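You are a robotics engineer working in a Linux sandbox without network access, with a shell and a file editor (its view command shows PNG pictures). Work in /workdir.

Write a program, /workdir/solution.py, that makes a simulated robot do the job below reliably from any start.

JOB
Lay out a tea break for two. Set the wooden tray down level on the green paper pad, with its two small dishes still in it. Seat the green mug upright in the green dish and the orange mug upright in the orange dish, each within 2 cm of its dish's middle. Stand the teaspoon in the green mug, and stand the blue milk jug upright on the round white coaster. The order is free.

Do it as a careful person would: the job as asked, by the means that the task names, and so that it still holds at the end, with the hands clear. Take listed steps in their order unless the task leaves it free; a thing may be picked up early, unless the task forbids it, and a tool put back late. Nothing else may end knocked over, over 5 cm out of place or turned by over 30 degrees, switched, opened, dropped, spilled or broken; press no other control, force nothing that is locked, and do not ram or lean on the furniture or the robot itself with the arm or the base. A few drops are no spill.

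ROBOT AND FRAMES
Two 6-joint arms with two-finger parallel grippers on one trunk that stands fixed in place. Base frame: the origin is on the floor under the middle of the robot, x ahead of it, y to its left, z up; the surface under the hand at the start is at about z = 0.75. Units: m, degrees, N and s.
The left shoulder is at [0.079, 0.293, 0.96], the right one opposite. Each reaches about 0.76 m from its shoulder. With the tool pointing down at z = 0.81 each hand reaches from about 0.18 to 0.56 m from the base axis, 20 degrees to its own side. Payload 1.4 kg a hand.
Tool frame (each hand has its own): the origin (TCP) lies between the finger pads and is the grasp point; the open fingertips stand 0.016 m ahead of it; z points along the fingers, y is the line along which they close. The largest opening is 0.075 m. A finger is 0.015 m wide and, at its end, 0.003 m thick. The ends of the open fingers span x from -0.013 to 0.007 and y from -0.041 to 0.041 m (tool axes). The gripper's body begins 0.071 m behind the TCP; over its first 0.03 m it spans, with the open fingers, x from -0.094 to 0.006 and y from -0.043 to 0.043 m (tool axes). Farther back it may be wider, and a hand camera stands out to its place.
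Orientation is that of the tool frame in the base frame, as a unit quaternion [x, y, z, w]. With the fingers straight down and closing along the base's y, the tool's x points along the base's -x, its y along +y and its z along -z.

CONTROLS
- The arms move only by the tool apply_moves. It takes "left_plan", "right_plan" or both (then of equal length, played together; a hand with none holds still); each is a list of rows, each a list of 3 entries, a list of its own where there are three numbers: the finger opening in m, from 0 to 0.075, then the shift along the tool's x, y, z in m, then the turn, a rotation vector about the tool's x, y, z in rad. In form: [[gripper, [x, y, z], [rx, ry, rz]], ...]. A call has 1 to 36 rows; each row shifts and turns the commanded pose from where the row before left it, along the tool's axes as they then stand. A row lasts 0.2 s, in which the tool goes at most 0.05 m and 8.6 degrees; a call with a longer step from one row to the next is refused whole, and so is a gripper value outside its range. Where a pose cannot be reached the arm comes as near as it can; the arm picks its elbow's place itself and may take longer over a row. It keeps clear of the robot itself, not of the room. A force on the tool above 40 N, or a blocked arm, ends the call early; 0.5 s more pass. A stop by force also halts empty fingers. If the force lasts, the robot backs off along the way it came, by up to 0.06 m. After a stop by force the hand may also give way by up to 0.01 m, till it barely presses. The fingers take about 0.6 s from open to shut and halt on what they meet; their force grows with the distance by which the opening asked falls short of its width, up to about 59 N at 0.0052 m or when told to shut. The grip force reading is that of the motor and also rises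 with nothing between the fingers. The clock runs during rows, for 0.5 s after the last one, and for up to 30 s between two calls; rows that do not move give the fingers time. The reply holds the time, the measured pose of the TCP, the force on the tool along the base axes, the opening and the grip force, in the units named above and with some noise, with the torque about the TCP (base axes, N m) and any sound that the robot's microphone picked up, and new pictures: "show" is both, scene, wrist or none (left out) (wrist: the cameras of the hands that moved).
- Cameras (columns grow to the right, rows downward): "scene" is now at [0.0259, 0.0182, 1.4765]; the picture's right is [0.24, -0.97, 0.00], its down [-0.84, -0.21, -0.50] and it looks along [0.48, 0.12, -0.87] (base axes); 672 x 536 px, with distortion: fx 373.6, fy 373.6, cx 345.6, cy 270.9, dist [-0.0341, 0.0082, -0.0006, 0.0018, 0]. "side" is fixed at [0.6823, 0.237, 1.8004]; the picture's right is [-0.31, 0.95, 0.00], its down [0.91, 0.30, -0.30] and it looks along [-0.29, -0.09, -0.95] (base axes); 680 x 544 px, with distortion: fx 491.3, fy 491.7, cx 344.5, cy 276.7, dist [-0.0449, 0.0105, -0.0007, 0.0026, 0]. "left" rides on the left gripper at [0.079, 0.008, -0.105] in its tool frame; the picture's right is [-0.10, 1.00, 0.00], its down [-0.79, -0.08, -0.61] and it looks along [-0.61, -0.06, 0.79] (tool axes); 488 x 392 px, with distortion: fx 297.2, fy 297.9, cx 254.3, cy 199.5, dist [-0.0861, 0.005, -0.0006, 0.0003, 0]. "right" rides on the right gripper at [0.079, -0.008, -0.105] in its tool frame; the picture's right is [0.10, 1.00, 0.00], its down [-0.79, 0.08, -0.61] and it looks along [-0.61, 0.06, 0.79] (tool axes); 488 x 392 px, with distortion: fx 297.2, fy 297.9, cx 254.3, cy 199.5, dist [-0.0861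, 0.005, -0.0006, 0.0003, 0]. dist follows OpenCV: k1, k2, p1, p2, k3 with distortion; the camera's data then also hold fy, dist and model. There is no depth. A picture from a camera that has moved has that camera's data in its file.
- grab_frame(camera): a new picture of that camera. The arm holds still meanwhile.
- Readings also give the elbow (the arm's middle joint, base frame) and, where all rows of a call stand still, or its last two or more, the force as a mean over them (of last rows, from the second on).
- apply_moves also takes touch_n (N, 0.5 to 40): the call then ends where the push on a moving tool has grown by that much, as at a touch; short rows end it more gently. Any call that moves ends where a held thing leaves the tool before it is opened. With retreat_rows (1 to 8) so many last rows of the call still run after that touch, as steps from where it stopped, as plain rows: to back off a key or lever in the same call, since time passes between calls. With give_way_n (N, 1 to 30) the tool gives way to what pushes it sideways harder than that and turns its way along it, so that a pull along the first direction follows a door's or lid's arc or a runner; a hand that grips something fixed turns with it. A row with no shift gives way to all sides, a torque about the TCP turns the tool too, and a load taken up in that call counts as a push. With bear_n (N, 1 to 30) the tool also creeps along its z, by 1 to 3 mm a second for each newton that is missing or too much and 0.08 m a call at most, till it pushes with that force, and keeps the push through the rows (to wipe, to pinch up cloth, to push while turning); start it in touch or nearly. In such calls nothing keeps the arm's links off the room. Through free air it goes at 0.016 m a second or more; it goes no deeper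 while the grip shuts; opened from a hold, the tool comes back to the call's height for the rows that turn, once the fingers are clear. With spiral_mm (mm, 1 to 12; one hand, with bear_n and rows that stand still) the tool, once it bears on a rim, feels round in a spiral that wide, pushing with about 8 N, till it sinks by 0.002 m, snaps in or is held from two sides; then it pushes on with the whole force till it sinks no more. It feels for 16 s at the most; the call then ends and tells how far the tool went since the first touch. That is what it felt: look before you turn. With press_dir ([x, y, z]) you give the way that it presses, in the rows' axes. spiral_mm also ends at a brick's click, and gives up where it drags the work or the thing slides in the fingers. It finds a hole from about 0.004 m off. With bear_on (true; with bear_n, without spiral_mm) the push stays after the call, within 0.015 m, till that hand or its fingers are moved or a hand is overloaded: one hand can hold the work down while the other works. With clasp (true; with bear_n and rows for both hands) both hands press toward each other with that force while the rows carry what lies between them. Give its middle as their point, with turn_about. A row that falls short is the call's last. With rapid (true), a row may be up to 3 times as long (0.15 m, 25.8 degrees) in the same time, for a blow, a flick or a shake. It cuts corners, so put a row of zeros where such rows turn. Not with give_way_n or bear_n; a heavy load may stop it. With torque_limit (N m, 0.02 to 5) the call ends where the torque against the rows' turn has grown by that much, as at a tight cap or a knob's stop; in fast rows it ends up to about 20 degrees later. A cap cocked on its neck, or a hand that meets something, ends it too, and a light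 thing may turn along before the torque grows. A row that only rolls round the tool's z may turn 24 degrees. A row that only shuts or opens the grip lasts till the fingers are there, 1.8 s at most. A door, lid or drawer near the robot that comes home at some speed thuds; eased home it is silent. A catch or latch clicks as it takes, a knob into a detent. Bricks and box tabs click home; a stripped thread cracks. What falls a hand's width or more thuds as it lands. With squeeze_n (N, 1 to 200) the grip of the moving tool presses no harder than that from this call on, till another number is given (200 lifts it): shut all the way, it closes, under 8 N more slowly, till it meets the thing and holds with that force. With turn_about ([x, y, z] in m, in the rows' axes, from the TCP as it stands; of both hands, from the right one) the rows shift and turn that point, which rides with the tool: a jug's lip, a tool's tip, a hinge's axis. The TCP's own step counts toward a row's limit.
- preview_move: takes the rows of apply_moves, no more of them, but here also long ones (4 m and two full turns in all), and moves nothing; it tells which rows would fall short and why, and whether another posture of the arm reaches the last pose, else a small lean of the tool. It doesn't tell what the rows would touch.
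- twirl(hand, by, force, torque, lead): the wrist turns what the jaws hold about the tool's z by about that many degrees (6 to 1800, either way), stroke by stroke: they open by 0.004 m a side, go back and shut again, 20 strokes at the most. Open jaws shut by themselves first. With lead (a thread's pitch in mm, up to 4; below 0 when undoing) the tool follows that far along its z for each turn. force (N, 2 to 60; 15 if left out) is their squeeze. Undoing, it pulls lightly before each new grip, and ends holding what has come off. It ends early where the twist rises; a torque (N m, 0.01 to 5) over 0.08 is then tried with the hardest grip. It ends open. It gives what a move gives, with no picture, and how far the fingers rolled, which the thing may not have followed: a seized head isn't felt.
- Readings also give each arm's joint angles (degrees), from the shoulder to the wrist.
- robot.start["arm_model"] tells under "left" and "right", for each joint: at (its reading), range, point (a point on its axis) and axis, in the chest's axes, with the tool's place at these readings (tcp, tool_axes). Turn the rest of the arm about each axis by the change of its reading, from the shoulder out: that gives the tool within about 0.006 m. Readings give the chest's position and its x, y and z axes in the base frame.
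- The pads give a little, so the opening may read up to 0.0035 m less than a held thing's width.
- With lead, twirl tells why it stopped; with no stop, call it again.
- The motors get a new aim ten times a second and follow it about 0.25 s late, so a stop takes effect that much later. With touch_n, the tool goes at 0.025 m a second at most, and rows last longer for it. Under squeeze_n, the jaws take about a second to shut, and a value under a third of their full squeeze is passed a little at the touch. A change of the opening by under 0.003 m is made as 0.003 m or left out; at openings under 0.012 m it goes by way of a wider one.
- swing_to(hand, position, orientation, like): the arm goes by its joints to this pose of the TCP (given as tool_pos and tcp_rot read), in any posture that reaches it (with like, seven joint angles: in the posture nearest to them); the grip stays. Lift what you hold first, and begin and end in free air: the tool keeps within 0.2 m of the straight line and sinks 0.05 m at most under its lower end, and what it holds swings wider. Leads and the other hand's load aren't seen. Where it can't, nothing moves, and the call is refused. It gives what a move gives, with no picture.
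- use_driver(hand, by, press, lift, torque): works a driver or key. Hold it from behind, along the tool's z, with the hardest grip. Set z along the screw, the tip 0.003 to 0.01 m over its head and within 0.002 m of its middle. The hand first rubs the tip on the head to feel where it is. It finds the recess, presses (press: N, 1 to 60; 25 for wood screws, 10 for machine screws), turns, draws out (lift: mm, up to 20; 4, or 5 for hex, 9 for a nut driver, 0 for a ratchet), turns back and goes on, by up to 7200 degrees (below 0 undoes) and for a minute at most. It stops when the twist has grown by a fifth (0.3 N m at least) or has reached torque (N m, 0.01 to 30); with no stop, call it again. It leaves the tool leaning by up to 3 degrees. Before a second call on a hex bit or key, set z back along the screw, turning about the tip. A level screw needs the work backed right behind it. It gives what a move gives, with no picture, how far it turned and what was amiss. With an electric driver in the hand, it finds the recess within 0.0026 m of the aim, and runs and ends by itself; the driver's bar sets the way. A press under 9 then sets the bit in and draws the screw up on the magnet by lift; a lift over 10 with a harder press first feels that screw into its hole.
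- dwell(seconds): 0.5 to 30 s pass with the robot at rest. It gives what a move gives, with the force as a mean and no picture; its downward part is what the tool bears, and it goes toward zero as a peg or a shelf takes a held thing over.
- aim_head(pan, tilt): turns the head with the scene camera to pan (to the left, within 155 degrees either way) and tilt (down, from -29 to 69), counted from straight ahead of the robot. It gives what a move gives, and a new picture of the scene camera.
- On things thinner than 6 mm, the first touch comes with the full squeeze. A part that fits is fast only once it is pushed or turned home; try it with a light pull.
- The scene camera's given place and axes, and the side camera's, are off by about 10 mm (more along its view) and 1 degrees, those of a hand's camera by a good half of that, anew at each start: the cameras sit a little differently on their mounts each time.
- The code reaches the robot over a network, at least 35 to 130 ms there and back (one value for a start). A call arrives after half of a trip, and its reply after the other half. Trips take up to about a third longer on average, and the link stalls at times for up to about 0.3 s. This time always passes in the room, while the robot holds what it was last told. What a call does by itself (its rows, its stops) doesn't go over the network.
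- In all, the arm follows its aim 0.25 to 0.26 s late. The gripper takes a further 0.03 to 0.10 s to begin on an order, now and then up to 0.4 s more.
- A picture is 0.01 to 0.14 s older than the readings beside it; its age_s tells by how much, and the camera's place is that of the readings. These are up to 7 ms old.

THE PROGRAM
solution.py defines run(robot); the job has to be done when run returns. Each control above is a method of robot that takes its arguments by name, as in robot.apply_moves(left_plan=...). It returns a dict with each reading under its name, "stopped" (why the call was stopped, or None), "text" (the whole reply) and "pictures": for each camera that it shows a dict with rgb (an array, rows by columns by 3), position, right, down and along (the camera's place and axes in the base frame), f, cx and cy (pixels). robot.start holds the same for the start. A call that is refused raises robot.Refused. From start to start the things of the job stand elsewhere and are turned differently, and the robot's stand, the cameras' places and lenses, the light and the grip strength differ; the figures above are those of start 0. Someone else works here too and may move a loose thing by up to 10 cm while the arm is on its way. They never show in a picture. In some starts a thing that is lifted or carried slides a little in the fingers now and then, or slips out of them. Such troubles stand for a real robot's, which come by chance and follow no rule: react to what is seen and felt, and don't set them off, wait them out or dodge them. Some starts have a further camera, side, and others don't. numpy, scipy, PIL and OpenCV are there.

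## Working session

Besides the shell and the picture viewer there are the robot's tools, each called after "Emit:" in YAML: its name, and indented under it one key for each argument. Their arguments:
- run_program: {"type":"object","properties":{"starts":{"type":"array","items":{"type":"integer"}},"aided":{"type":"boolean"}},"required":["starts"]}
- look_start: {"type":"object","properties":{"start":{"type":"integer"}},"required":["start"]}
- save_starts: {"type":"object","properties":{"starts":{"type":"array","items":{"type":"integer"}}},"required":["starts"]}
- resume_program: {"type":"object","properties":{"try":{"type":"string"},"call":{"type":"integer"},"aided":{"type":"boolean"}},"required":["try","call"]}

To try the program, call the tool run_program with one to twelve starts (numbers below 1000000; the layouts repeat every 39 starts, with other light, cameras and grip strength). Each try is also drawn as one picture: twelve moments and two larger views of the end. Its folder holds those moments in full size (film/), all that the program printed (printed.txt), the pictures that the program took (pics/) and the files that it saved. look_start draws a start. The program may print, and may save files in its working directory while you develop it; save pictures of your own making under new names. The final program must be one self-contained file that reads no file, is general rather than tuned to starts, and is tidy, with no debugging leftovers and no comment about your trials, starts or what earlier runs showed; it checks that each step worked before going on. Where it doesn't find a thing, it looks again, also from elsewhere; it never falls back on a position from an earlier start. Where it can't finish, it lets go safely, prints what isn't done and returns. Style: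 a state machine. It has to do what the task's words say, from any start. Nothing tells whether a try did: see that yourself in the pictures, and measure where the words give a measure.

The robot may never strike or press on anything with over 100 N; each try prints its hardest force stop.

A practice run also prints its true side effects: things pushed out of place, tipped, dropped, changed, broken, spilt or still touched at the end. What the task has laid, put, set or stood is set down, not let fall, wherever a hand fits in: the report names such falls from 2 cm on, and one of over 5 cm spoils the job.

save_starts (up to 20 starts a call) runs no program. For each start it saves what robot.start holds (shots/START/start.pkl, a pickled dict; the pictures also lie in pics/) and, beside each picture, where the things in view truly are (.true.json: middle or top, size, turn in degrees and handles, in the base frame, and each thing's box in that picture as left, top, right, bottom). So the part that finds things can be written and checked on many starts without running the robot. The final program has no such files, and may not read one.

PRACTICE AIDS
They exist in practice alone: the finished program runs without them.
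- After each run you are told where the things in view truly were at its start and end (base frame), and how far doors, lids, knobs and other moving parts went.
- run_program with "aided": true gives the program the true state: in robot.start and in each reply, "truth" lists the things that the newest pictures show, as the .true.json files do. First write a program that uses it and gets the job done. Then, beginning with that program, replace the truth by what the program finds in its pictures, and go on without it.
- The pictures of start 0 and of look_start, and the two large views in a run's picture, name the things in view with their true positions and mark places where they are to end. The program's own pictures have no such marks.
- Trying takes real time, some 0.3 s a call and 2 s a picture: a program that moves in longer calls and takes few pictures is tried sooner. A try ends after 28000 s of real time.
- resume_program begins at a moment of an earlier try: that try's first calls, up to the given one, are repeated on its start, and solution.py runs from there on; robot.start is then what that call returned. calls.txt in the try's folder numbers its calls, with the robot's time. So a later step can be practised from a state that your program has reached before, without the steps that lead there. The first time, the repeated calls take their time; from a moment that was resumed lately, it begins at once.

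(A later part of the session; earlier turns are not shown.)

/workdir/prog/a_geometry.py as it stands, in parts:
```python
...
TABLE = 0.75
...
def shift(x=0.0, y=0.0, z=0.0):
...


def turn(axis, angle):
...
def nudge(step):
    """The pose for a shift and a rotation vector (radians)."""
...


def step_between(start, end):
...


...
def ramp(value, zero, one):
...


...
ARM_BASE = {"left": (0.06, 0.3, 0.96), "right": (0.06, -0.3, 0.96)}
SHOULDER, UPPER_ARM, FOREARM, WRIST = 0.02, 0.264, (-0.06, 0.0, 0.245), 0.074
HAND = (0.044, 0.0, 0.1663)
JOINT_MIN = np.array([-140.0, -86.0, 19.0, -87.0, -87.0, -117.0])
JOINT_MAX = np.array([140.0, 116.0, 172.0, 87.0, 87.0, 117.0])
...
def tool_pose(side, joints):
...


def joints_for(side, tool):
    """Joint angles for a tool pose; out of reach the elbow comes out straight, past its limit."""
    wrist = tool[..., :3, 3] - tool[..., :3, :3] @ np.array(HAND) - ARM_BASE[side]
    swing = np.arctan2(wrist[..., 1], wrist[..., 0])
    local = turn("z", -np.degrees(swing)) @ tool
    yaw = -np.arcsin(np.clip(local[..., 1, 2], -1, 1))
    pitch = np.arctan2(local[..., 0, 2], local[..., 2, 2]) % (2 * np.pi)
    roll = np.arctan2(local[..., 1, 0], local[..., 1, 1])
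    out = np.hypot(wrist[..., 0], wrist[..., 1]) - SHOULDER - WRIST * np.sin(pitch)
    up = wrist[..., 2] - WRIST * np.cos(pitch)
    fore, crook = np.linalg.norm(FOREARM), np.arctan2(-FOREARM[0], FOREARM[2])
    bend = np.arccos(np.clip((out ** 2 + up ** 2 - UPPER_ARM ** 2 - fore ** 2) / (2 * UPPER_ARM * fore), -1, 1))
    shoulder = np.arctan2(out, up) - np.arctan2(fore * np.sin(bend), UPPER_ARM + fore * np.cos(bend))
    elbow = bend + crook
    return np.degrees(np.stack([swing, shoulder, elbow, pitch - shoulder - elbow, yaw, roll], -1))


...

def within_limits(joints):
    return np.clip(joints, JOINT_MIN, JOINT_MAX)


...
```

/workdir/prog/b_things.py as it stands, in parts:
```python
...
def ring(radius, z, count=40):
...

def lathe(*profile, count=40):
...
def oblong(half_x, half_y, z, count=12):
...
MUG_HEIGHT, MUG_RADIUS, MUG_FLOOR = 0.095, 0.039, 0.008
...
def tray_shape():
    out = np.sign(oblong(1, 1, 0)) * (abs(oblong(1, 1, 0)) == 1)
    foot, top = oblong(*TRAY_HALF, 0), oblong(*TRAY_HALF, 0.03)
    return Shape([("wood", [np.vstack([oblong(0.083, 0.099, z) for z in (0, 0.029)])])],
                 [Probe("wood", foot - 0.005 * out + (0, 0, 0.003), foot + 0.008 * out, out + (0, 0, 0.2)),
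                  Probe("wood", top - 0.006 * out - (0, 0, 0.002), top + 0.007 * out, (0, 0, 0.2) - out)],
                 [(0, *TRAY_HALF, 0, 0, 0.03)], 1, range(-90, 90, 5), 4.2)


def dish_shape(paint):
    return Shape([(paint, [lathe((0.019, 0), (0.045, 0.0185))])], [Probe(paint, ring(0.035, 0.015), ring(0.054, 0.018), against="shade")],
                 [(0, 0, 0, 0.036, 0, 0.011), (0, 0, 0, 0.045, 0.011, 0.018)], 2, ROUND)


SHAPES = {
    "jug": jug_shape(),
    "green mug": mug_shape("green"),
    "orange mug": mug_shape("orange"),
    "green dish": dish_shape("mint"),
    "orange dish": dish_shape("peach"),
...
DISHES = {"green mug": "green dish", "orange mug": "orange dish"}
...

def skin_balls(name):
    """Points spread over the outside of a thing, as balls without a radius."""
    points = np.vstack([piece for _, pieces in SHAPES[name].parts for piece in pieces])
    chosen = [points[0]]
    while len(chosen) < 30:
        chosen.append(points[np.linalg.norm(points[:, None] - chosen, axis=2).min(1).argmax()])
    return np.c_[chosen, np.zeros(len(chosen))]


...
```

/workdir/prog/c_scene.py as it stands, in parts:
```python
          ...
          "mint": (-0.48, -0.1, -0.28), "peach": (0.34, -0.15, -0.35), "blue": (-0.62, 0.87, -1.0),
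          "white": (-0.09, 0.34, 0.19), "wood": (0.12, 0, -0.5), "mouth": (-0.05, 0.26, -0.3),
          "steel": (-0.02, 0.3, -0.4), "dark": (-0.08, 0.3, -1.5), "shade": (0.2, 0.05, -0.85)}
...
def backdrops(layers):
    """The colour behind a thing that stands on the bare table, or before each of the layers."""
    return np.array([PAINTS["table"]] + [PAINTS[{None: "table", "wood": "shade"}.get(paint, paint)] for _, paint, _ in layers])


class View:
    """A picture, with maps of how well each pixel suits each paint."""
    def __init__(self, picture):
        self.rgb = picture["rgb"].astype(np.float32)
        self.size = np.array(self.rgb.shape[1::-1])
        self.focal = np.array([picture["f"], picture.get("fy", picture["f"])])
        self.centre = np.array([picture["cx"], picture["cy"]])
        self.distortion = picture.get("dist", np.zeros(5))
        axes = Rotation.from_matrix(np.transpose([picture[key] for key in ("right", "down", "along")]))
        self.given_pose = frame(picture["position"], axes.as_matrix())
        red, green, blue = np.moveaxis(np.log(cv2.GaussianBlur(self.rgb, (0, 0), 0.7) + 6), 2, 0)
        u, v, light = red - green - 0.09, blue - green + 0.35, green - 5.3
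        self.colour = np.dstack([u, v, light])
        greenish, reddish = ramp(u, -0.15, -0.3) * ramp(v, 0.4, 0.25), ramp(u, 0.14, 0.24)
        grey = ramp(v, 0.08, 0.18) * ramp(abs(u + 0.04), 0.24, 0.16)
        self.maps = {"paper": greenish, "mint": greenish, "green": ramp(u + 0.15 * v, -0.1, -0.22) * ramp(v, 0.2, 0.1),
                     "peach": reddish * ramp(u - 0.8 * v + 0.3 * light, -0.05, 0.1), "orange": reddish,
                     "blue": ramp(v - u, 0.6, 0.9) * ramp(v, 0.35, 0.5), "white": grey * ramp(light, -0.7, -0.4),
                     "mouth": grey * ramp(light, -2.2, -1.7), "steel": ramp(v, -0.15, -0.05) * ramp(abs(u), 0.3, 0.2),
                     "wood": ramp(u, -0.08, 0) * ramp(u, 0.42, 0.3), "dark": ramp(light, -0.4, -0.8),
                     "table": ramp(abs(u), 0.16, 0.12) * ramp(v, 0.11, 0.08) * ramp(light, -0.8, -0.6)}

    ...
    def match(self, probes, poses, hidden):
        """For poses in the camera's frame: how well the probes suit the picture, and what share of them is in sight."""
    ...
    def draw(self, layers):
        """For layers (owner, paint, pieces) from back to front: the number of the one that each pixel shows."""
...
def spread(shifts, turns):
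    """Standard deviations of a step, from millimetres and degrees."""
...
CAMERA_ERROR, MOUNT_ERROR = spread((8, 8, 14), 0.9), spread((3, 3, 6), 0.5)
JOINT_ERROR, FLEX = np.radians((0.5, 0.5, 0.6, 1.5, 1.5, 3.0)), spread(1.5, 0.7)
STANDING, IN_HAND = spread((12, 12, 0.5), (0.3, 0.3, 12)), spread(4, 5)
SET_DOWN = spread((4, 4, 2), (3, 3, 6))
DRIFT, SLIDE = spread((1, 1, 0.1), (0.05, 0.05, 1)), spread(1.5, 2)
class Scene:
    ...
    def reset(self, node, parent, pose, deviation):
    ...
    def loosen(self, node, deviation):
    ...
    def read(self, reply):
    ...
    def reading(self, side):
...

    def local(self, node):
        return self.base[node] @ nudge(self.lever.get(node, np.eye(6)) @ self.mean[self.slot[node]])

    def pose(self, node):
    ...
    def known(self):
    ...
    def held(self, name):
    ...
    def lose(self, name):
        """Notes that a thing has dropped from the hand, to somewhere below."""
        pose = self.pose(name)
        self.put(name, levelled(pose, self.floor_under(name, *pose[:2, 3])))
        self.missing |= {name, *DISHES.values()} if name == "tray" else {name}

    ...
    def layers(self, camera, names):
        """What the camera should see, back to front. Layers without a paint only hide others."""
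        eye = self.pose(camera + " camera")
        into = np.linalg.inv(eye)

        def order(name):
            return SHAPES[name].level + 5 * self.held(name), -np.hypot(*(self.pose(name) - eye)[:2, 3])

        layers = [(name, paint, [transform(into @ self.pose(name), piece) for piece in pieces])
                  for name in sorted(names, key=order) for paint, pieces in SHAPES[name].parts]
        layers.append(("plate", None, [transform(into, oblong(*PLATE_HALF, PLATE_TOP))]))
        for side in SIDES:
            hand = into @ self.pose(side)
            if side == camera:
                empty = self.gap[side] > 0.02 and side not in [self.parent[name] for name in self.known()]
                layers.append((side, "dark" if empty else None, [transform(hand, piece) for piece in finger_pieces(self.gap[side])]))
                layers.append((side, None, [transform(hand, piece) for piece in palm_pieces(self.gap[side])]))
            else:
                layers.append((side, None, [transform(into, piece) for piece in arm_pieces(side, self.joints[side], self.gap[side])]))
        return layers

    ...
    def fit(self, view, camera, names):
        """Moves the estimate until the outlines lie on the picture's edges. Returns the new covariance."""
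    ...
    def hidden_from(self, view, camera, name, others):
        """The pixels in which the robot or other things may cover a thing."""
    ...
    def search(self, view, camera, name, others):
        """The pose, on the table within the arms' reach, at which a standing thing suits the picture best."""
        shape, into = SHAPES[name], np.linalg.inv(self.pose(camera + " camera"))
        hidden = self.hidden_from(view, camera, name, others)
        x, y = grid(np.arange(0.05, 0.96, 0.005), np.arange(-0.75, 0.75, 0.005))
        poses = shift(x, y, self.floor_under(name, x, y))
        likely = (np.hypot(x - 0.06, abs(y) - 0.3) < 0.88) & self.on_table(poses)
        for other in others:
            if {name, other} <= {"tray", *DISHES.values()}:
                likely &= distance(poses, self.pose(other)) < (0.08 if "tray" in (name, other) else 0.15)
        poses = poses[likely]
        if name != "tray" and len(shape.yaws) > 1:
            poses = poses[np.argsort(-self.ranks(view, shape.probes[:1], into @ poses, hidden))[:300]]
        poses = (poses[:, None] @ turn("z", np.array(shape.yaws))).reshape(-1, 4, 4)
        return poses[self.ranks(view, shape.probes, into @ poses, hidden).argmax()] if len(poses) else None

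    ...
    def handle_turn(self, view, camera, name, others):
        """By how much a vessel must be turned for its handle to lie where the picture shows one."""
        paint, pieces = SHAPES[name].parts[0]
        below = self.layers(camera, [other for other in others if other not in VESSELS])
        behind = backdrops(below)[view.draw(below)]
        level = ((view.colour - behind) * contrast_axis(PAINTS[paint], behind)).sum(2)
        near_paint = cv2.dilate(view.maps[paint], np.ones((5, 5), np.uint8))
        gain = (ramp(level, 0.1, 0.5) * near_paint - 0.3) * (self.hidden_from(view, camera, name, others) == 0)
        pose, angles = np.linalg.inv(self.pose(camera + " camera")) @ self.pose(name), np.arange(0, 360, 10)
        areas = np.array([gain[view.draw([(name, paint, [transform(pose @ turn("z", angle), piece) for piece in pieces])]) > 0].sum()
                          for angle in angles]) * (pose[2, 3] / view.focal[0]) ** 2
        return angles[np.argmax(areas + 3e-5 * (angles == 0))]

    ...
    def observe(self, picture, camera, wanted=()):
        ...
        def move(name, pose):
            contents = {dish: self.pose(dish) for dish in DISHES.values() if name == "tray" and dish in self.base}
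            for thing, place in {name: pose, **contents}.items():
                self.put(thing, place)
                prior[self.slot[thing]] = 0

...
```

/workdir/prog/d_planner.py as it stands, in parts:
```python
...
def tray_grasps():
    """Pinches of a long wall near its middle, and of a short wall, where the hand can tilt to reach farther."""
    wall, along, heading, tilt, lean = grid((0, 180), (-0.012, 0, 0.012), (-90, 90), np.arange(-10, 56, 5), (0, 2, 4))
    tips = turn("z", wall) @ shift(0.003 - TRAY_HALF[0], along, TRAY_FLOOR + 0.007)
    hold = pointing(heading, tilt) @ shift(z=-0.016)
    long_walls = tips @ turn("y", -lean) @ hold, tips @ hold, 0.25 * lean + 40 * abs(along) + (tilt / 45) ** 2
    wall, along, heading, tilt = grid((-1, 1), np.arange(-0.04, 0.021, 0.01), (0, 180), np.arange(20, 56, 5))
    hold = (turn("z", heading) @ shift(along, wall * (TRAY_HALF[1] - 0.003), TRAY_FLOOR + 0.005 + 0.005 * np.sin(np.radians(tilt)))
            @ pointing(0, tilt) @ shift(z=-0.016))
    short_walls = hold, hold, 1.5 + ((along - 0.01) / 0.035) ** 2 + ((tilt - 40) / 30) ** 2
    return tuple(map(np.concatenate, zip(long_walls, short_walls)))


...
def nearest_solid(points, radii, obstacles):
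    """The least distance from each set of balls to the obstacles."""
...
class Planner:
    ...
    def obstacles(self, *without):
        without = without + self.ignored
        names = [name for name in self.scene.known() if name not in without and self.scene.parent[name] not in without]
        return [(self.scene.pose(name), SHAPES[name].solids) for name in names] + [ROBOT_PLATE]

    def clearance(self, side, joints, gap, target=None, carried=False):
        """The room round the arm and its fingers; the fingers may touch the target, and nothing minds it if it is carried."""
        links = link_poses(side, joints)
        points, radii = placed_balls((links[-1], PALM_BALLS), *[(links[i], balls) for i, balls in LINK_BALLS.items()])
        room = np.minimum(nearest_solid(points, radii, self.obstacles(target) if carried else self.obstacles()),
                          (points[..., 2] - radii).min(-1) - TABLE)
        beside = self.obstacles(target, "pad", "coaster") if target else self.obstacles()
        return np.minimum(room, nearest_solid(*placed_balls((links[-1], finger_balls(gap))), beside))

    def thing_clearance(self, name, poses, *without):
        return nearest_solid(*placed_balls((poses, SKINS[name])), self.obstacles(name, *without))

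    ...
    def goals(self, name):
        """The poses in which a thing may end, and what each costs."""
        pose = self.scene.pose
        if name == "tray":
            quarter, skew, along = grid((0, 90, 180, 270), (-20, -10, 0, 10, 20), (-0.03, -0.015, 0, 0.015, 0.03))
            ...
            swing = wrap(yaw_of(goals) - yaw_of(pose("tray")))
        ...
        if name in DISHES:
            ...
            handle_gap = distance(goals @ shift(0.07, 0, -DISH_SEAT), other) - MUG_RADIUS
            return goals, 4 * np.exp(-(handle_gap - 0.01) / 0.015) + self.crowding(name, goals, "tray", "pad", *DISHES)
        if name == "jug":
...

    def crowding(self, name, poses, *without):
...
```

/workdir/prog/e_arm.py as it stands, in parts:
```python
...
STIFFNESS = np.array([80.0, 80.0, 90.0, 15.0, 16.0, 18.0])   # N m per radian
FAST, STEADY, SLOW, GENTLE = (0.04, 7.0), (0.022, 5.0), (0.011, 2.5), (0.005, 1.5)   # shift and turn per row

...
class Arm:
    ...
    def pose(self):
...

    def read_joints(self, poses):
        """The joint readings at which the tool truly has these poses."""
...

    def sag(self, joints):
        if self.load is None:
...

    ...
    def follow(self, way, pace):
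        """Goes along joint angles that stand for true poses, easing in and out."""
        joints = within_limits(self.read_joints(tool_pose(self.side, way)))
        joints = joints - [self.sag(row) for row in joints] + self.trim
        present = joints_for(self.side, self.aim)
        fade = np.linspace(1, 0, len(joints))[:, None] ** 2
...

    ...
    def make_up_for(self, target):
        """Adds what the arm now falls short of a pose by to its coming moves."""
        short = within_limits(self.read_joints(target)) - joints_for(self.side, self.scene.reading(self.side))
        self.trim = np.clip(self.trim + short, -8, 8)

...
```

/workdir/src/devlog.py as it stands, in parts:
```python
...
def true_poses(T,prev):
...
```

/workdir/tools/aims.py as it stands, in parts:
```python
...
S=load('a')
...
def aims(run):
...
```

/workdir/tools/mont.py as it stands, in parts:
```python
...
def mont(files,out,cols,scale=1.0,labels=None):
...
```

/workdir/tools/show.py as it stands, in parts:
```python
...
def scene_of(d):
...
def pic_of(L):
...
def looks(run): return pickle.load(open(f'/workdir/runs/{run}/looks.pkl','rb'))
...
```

View /workdir/out/m1.png

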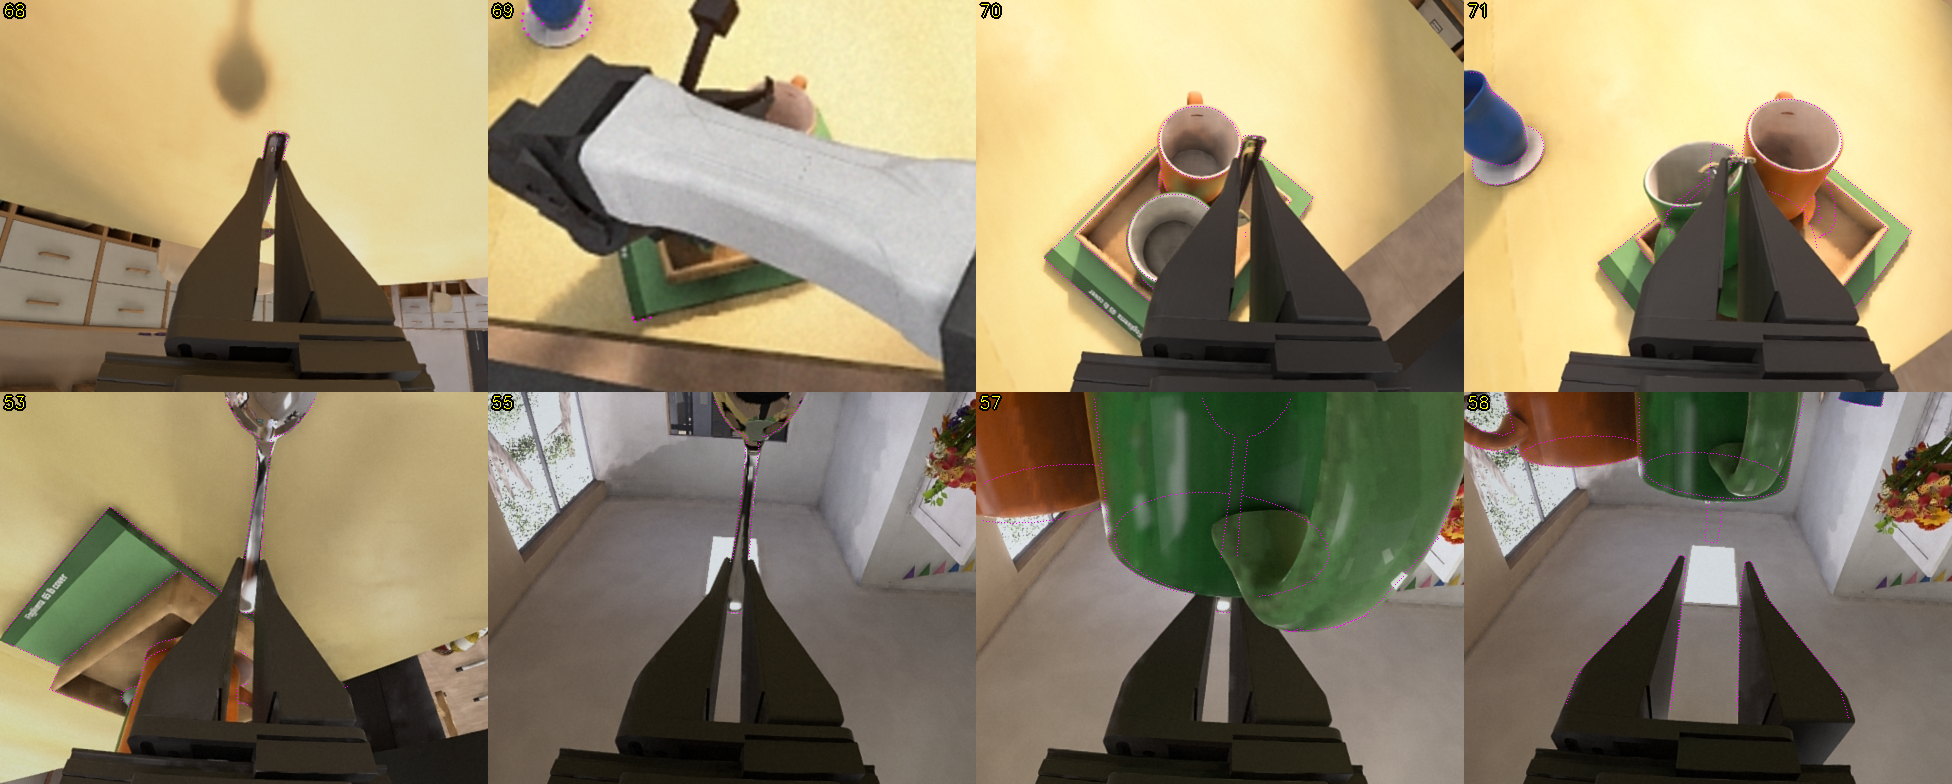

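```bash
cd /workdir && cat > tools/fric.py <<'E'
from aims import *
np.set_printoptions(precision=2)
for run in sys.argv[1:]:
  for side in S.SIDES:
    X=[]; last=None
    for i,s,a0,a,r,e in aims(run):
        if s!=side: continue
        q=S.joints_for(s,r); qa=S.joints_for(s,a); rows=e['args'][s+'_plan']
        # direction of the last third of the move
        b=a
        for g,p,t in rows[::-1][:max(2,len(rows)//4)]: b=b@np.linalg.inv(S.nudge(np.r_[p,t]))
        d=qa-S.joints_for(s,b)
        if last is not None and e['reply'][s+'_finger_gap']>.02 and rows[-1][0]>.02 and not e['reply']['stopped']:
            reach=np.hypot(*(r[:2,3]-S.ARM_BASE[s][:2]))
            X.append(np.r_[q-qa,np.where((abs(q-last)>1.0)&(np.sign(d)==np.sign(q-last))&(abs(d)>.1),np.sign(d),0),reach,abs(d)])
        last=q
    X=np.array(X); out=[]
    for j in range(6):
        m=X[:,6+j]!=0
        if m.sum()<6: continue
        s=X[m,6+j]; rr=X[m,12]-.4; A=np.c_[-s,-s*rr,1+0*s,rr]; c=np.linalg.lstsq(A,X[m,j],rcond=None)[0]; out.append('j%d f%.2f%+.1fr b%.2f%+.1fr sd%.2f'%(j,*c,(X[m,j]-A@c).std()))
    print(run[4:],side[0],len(X),' | '.join(out))
E
python3 tools/fric.py 008_start0 008_start10 008_start21 007_start3 007_start14 006_start13 2>&1 | cut -c1-250
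```

```text
start0 l 22 j0 f0.09-1.9r b0.11+2.1r sd0.11 | j1 f0.62+2.3r b0.09-1.0r sd0.21 | j2 f0.53-0.1r b0.13+0.7r sd0.34 | j3 f0.45+0.1r b-0.05-2.0r sd0.25 | j4 f0.57+2.4r b0.03+2.5r sd0.13 | j5 f0.13+0.9r b-0.08+0.3r sd0.10
start0 r 16 j1 f0.86+1.3r b0.12-1.2r sd0.23 | j2 f0.24-2.1r b0.05-0.3r sd0.29 | j3 f0.10-1.1r b0.08+0.2r sd0.26 | j4 f0.18+0.7r b-0.02+0.7r sd0.20
start10 l 94 j0 f0.21-0.3r b-0.14+0.1r sd0.20 | j1 f0.54+0.9r b-0.05+1.0r sd0.18 | j2 f0.38-1.0r b-0.00+0.1r sd0.27 | j3 f0.59+1.8r b0.22-0.7r sd0.33 | j4 f0.26+0.9r b-0.05-0.4r sd0.24 | j5 f0.23-0.5r b0.01-1.4r sd0.20
start10 r 69 j0 f0.24+0.1r b-0.03+0.3r sd0.19 | j1 f0.68+1.4r b-0.06+0.1r sd0.32 | j2 f0.32+0.8r b0.02+0.1r sd0.50 | j3 f0.40+2.5r b-0.20-2.2r sd0.83 | j4 f0.32+0.2r b0.01-0.5r sd0.15 | j5 f0.22+0.7r b-0.08+0.3r sd0.21
start21 l 9 
start21 r 188 j0 f0.33-0.5r b0.00-0.1r sd0.14 | j1 f0.65+1.6r b0.48+2.7r sd0.77 | j2 f0.40-0.8r b-0.63-7.0r sd1.61 | j3 f0.20-1.8r b0.29+3.7r sd0.98 | j4 f0.31+0.7r b-0.11-0.0r sd0.15 | j5 f0.30+0.3r b0.05-0.3r sd0.23
start3 l 12 j0 f47.16+417.9r b-47.06-416.1r sd0.02 | j1 f0.92+0.1r b0.26+0.1r sd0.10 | j2 f0.29+1.1r b0.39+3.4r sd0.13 | j3 f0.43+0.4r b-0.37-0.6r sd0.27
start3 r 41 j0 f0.19+0.5r b0.20-0.6r sd0.14 | j1 f0.75+3.2r b0.17+2.5r sd0.25 | j2 f0.18-1.3r b0.34-0.4r sd0.82 | j3 f0.22-1.7r b-0.03+1.5r sd0.51 | j4 f0.30-1.3r b0.12+1.0r sd0.09 | j5 f0.29+0.2r b0.10-0.6r sd0.16
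start14 l 12 j0 f-1.30-13.6r b1.49+13.1r sd0.03 | j1 f0.63+2.1r b-0.14+1.0r sd0.14 | j2 f0.52+1.8r b0.24+0.2r sd0.16 | j3 f0.34-0.4r b-0.10+0.2r sd0.23 | j5 f0.17-0.7r b-0.03+0.3r sd0.07
start14 r 21 j0 f0.16+1.5r b0.15-0.3r sd0.15 | j1 f0.45+0.7r b-0.20-3.3r sd0.11 | j2 f0.40+1.5r b0.36+1.4r sd0.24 | j3 f0.62+2.5r b-0.27-4.6r sd0.25 | j5 f0.21+0.7r b0.09+0.9r sd0.17
start13 l 15 j0 f0.19-0.2r b-0.08+1.1r sd0.03 | j1 f0.67-2.6r b0.20-4.6r sd0.29 | j2 f0.25-2.1r b0.03-0.2r sd0.42 | j3 f0.20-0.8r b-0.17-1.5r sd0.21 | j5 f0.23+0.7r b-0.04-0.1r sd0.14
start13 r 3 
```

```bash
cd /workdir && python3 - <<'E'
p='prog/a_geometry.py'; s=open(p).read()
a=s.index('def joints_for'); b=s.index('def within_limits')
s=s[:a]+'''def stretch_at(elbow):
    """The distance from shoulder to wrist."""
    return np.sqrt(UPPER_ARM ** 2 + FORE ** 2 + 2 * UPPER_ARM * FORE * np.cos(np.radians(elbow) - CROOK))


def joints_for(side, tool):
    """Joint angles for a tool pose. Out of reach the elbow is past its limit by a degree for each millimetre."""
    wrist = tool[..., :3, 3] - tool[..., :3, :3] @ np.array(HAND) - ARM_BASE[side]
    swing = np.arctan2(wrist[..., 1], wrist[..., 0])
    local = turn("z", -np.degrees(swing)) @ tool
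    yaw = -np.arcsin(np.clip(local[..., 1, 2], -1, 1))
    pitch = np.arctan2(local[..., 0, 2], local[..., 2, 2]) % (2 * np.pi)
    roll = np.arctan2(local[..., 1, 0], local[..., 1, 1])
    out = np.hypot(wrist[..., 0], wrist[..., 1]) - SHOULDER - WRIST * np.sin(pitch)
    up = wrist[..., 2] - WRIST * np.cos(pitch)
    stretch = np.minimum(np.hypot(out, up), stretch_at(JOINT_MIN[2]))
    bend = np.arccos(np.clip((stretch ** 2 - UPPER_ARM ** 2 - FORE ** 2) / (2 * UPPER_ARM * FORE), -1, 1))
    shoulder = np.arctan2(out, up) - np.arctan2(FORE * np.sin(bend), UPPER_ARM + FORE * np.cos(bend))
    elbow = bend + CROOK
    beyond = np.radians(1000 * (np.hypot(out, up) - stretch))
    return np.degrees(np.stack([swing, shoulder, elbow - beyond, pitch - shoulder - elbow, yaw, roll], -1))


def joint_room(joints):
    """Degrees left in the tightest joint, or millimetres of reach if that is less; below zero a pose cannot be reached."""
    reach = 1000 * (stretch_at(JOINT_MIN[2]) - stretch_at(np.maximum(joints[..., 2], JOINT_MIN[2])))
    return np.minimum(np.minimum(joints - JOINT_MIN, JOINT_MAX - joints).min(-1), reach)


'''+s[b:]
s=s.replace('''HAND = (0.044''','''FORE, CROOK = np.linalg.norm(FOREARM), np.arctan2(-FOREARM[0], FOREARM[2])
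HAND = (0.044''')
open(p,'w').write(s)

p='prog/e_arm.py'; s=open(p).read()
s=s.replace('''FAST, STEADY''','''FRICTION = np.array([0.2, 0.6, 0.35, 0.35, 0.3, 0.25])      # degrees by which a moving joint stays behind
FAST, STEADY''')
a=s.index('    def read_joints'); b=s.index('    def sag(')
s=s[:a]+s[b:]
s=s.replace('''        joints = within_limits(self.read_joints(tool_pose(self.side, way)))
        joints = joints - [self.sag(row) for row in joints] + self.trim
''','''        joints = self.scene.joint_readings(self.side, tool_pose(self.side, way))
        lead = list(accumulate(np.diff(joints, axis=0), lambda lead, step: np.clip(lead + 4 * step, -FRICTION, FRICTION),
                               initial=np.zeros(6)))
        joints = joints + lead - [self.sag(row) for row in joints] + self.trim
''')
s=s.replace('''        short = within_limits(self.read_joints(target)) - joints_for(self.side, self.scene.reading(self.side))
        self.trim = np.clip(self.trim + short, -8, 8)''','''        short = self.scene.joint_readings(self.side, target) - self.scene.joints[self.side]
        self.trim = np.clip(self.trim + 0.8 * short, -5, 5)''')
open(p,'w').write(s)
p='prog/a_geometry.py'; s=open(p).read()
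s=s.replace("replace\n","replace\nfrom itertools import accumulate\n",1); open(p,'w').write(s)

p='prog/c_scene.py'; s=open(p).read()
s=s.replace("np.radians((0.5, 0.5, 0.6, 1.5, 1.5, 3.0))","np.radians((0.8, 0.6, 0.6, 2.0, 2.0, 3.0))")
s=s.replace('''    def local(self, node):''','''    def joint_readings(self, side, tools):
        """What the joints read when a hand truly has these poses, or is as near to them as it can come."""
        joints = joints_for(side, tools @ np.linalg.inv(self.local(side))) - np.degrees(self.mean[self.slot[side + " joints"]])
        return within_limits(joints)

    def local(self, node):''')
s=s.replace('''        return self.base[node] @ nudge(self.lever.get(node, np.eye(6)) @ self.mean[self.slot[node]])
''','''        correction = self.mean[self.slot[node]]
        if node in self.lever:
            side = node.split()[0]
            return tool_pose(side, self.joints[side] + np.degrees(correction))
        return self.base[node] @ nudge(correction)
''')
s=s.replace('"wood": (0.12, 0, -0.5)','"wood": (0.12, 0, -0.2)')
s=s.replace('''PAINTS[{None: "table", "wood": "shade"}.get(paint, paint)] for''','''PAINTS[paint or "table"] for''')
s=s.replace('''                     "wood": ramp(u, -0.08, 0) * ramp(u, 0.42, 0.3), "dark"''','''                     "wood": woody, "shade": woody, "dark"''')
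s=s.replace('''        self.maps = {''','''        woody = ramp(u, -0.08, 0) * ramp(u, 0.5, 0.38)
        self.maps = {''')
s=s.replace('''            return SHAPES[name].level + 5 * self.held(name), -np''','''            return SHAPES[name].level + 5 * (self.held(name) and name != "spoon"), -np''')
s=s.replace('''for paint, pieces in SHAPES[name].parts]
''','''for paint, pieces in SHAPES[name].parts
                  if paint != "mouth" or (np.linalg.inv(self.pose(name)) @ eye)[2, 3] > MUG_HEIGHT + 0.01]
''')
s=s.replace("        return angles[np.argmax(areas + 3e-5 * (angles == 0))]",'''        settled = np.degrees(np.sqrt(self.covariance[self.slot[name], self.slot[name]][5, 5])) < 8
        return angles[np.argmax(areas + (2e-4 if settled else 3e-5) * (angles == 0))]''')
s=s.replace("SET_DOWN = spread((4, 4, 2), (3, 3, 6))","SET_DOWN = spread((4, 4, 1.5), (1.5, 1.5, 4))")
open(p,'w').write(s)

p='prog/b_things.py'; s=open(p).read()
s=s.replace('''[np.vstack([oblong(0.083, 0.099, z) for z in (0, 0.029)])])],''','''[np.vstack([oblong(0.083, 0.099, z) for z in (0, 0.029)])]), ("shade", [oblong(0.079, 0.094, 0.029)])],''')
s=s.replace("[(paint, [lathe((0.019, 0), (0.045, 0.0185))])]","[(paint, [ring(0.045, 0.0185)])]")
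open(p,'w').write(s)

p='prog/d_planner.py'; s=open(p).read()
s=s.replace('''        without = without + self.ignored
        names = [name for name in self.scene.known() if name not in without and self.scene.parent[name] not in without]
''','''        names = [name for name in self.scene.known() if name not in without + self.ignored]
''')
s=s.replace('''        room = np.minimum(nearest_solid(points, radii, self.obstacles(target) if carried else self.obstacles()),
                          (points[..., 2] - radii).min(-1) - TABLE)
        beside = self.obstacles(target, "pad", "coaster") if target else self.obstacles()
''','''        moving = with_contents(target) if carried else ()
        room = np.minimum(nearest_solid(points, radii, self.obstacles(*moving)), (points[..., 2] - radii).min(-1) - TABLE)
        beside = self.obstacles(target, *moving, "pad", "coaster") if target else self.obstacles()
''')
s=s.replace("self.obstacles(name, *without))","self.obstacles(*with_contents(name), *without))")
s=s.replace('''self.crowding(name, goals, "tray", "pad", *DISHES)''','''self.crowding(name, goals, "pad", *with_contents("tray"), *DISHES)''')
s=s.replace("np.arange(-0.04, 0.021, 0.01)","np.arange(-0.05, 0.021, 0.005)")
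open(p,'w').write(s)
p='prog/b_things.py'; s=open(p).read()
s=s.replace('''def skin_balls''','''def with_contents(name):
    return (name, *DISHES.values()) if name == "tray" else (name,)


def skin_balls''')
open(p,'w').write(s)
p='prog/c_scene.py'; s=open(p).read()
s=s.replace('''self.missing |= {name, *DISHES.values()} if name == "tray" else {name}''','''self.missing |= set(with_contents(name))''')
s=s.replace('''contents = {dish: self.pose(dish) for dish in DISHES.values() if name == "tray" and dish in self.base}''','''contents = {dish: self.pose(dish) for dish in with_contents(name)[1:] if dish in self.base}''')
s=s.replace('''            if {name, other} <= {"tray", *DISHES.values()}:''','''            if {name, other} <= set(with_contents("tray")):''')
open(p,'w').write(s)
E
cat > tools/evalfit.py <<'E'
from show import *
name=sys.argv[1].replace('_',' '); rng=np.random.default_rng(0); ims=[];lab=[]; np.set_printoptions(precision=1); RES=[]
def reference(L):
    sc=scene_of(L['after']); p=pic_of(L); v=S.View(p); cam=L['camera']
    if any(sc.held(k) for k in sc.known()) or any(t['tilt']>2 for t in L['truth']): return None
    W=true_poses(S,L['truth'],{k:sc.pose(k) for k in sc.known()}); W={k:w for k,w in W.items() if k in sc.base}
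    if len(W)<2: return None
    off=np.median([(sc.pose(k)-W[k])[:3,3] for k in W if 'tray' not in k],0)*(1,1,0)
    for k in S.SHAPES:
        if k in W: sc.reset(k,None,S.shift(*off)@W[k],S.spread(.3,.2))
    sc.loosen(cam if cam in S.SIDES else cam+' camera',S.spread(4,1)); sc.covariance=sc.fit(v,cam,list(W)); return sc,v,p,cam,list(W)
for a in sys.argv[2:]:
    run,lo,hi=a.split(':'); LK=looks(run)
    for i in range(int(lo),int(hi)+1):
        ref=reference(LK[i])
        if not ref or name not in ref[4]: continue
        sc,v,p,cam,names=ref; T=sc.pose(name); h=sc.hidden_from(v,cam,name,names); P=(np.linalg.inv(sc.pose(cam+' camera'))@T)[None]
        s,sh=v.match(S.SHAPES[name].probes,P,h); each=[v.match([q],P,h)[0][0] for q in S.SHAPES[name].probes]
        if sh[0]<.1: continue
        im=draw(S,sc,p,cam,1,names)
        sc.reset(name,None,T@S.nudge(rng.normal(size=6)*S.spread((3,3,0),(0,0,2))),S.spread((5,5,.5),(.3,.3,4))); sc.fit(v,cam,names); e=S.step_between(T,sc.pose(name))[[0,1,5]]*[1e3,1e3,57]
        RES.append(np.r_[s,sh,e]); 
        if s[0]<.65 and sh[0]>.3 or abs(e).max()>5: print(run[4:],i,cam,'%.2f %.2f'%(s[0],sh[0]),*['%.2f'%x for x in each],e); ims.append(cv2.resize(im,(488,392))); lab.append(i)
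R=np.array(RES); print(len(R),'score',np.percentile(R[R[:,1]>.3,0],[0,10,50])*100,'err',np.percentile(abs(R[:,2:]),[50,90],0))
if ims: mont(ims[:8],'out/m1.png',4,1,lab[:8])
E
python3 tools/evalfit.py tray 008_start0:0:15 008_start10:0:20 008_start21:0:16
```

```text
Traceback (most recent call last):
  File "/workdir/tools/evalfit.py", line 15, in <module>
    ref=reference(LK[i])
  File "/workdir/tools/evalfit.py", line 6, in reference
    W=true_poses(S,L['truth'],{k:sc.pose(k) for k in sc.known()}); W={k:w for k,w in W.items() if k in sc.base}
  File "/workdir/tools/dev.py", line 21, in true_poses
    elif len(P)==2 and sum(S.distance(prev[k],p) for k,p in zip(keys,P))>sum(S.distance(prev[k],p) for k,p in zip(keys,P[::-1])): P=P[::-1]
                       ~~~^^^^^^^^^^^^^^^^^^^^^^^^^^^^^^^^^^^^^^^^^^^^^^
  File "/workdir/tools/dev.py", line 21, in <genexpr>
    elif len(P)==2 and sum(S.distance(prev[k],p) for k,p in zip(keys,P))>sum(S.distance(prev[k],p) for k,p in zip(keys,P[::-1])): P=P[::-1]
                                      ~~~~^^^
KeyError: 'green mug'
```

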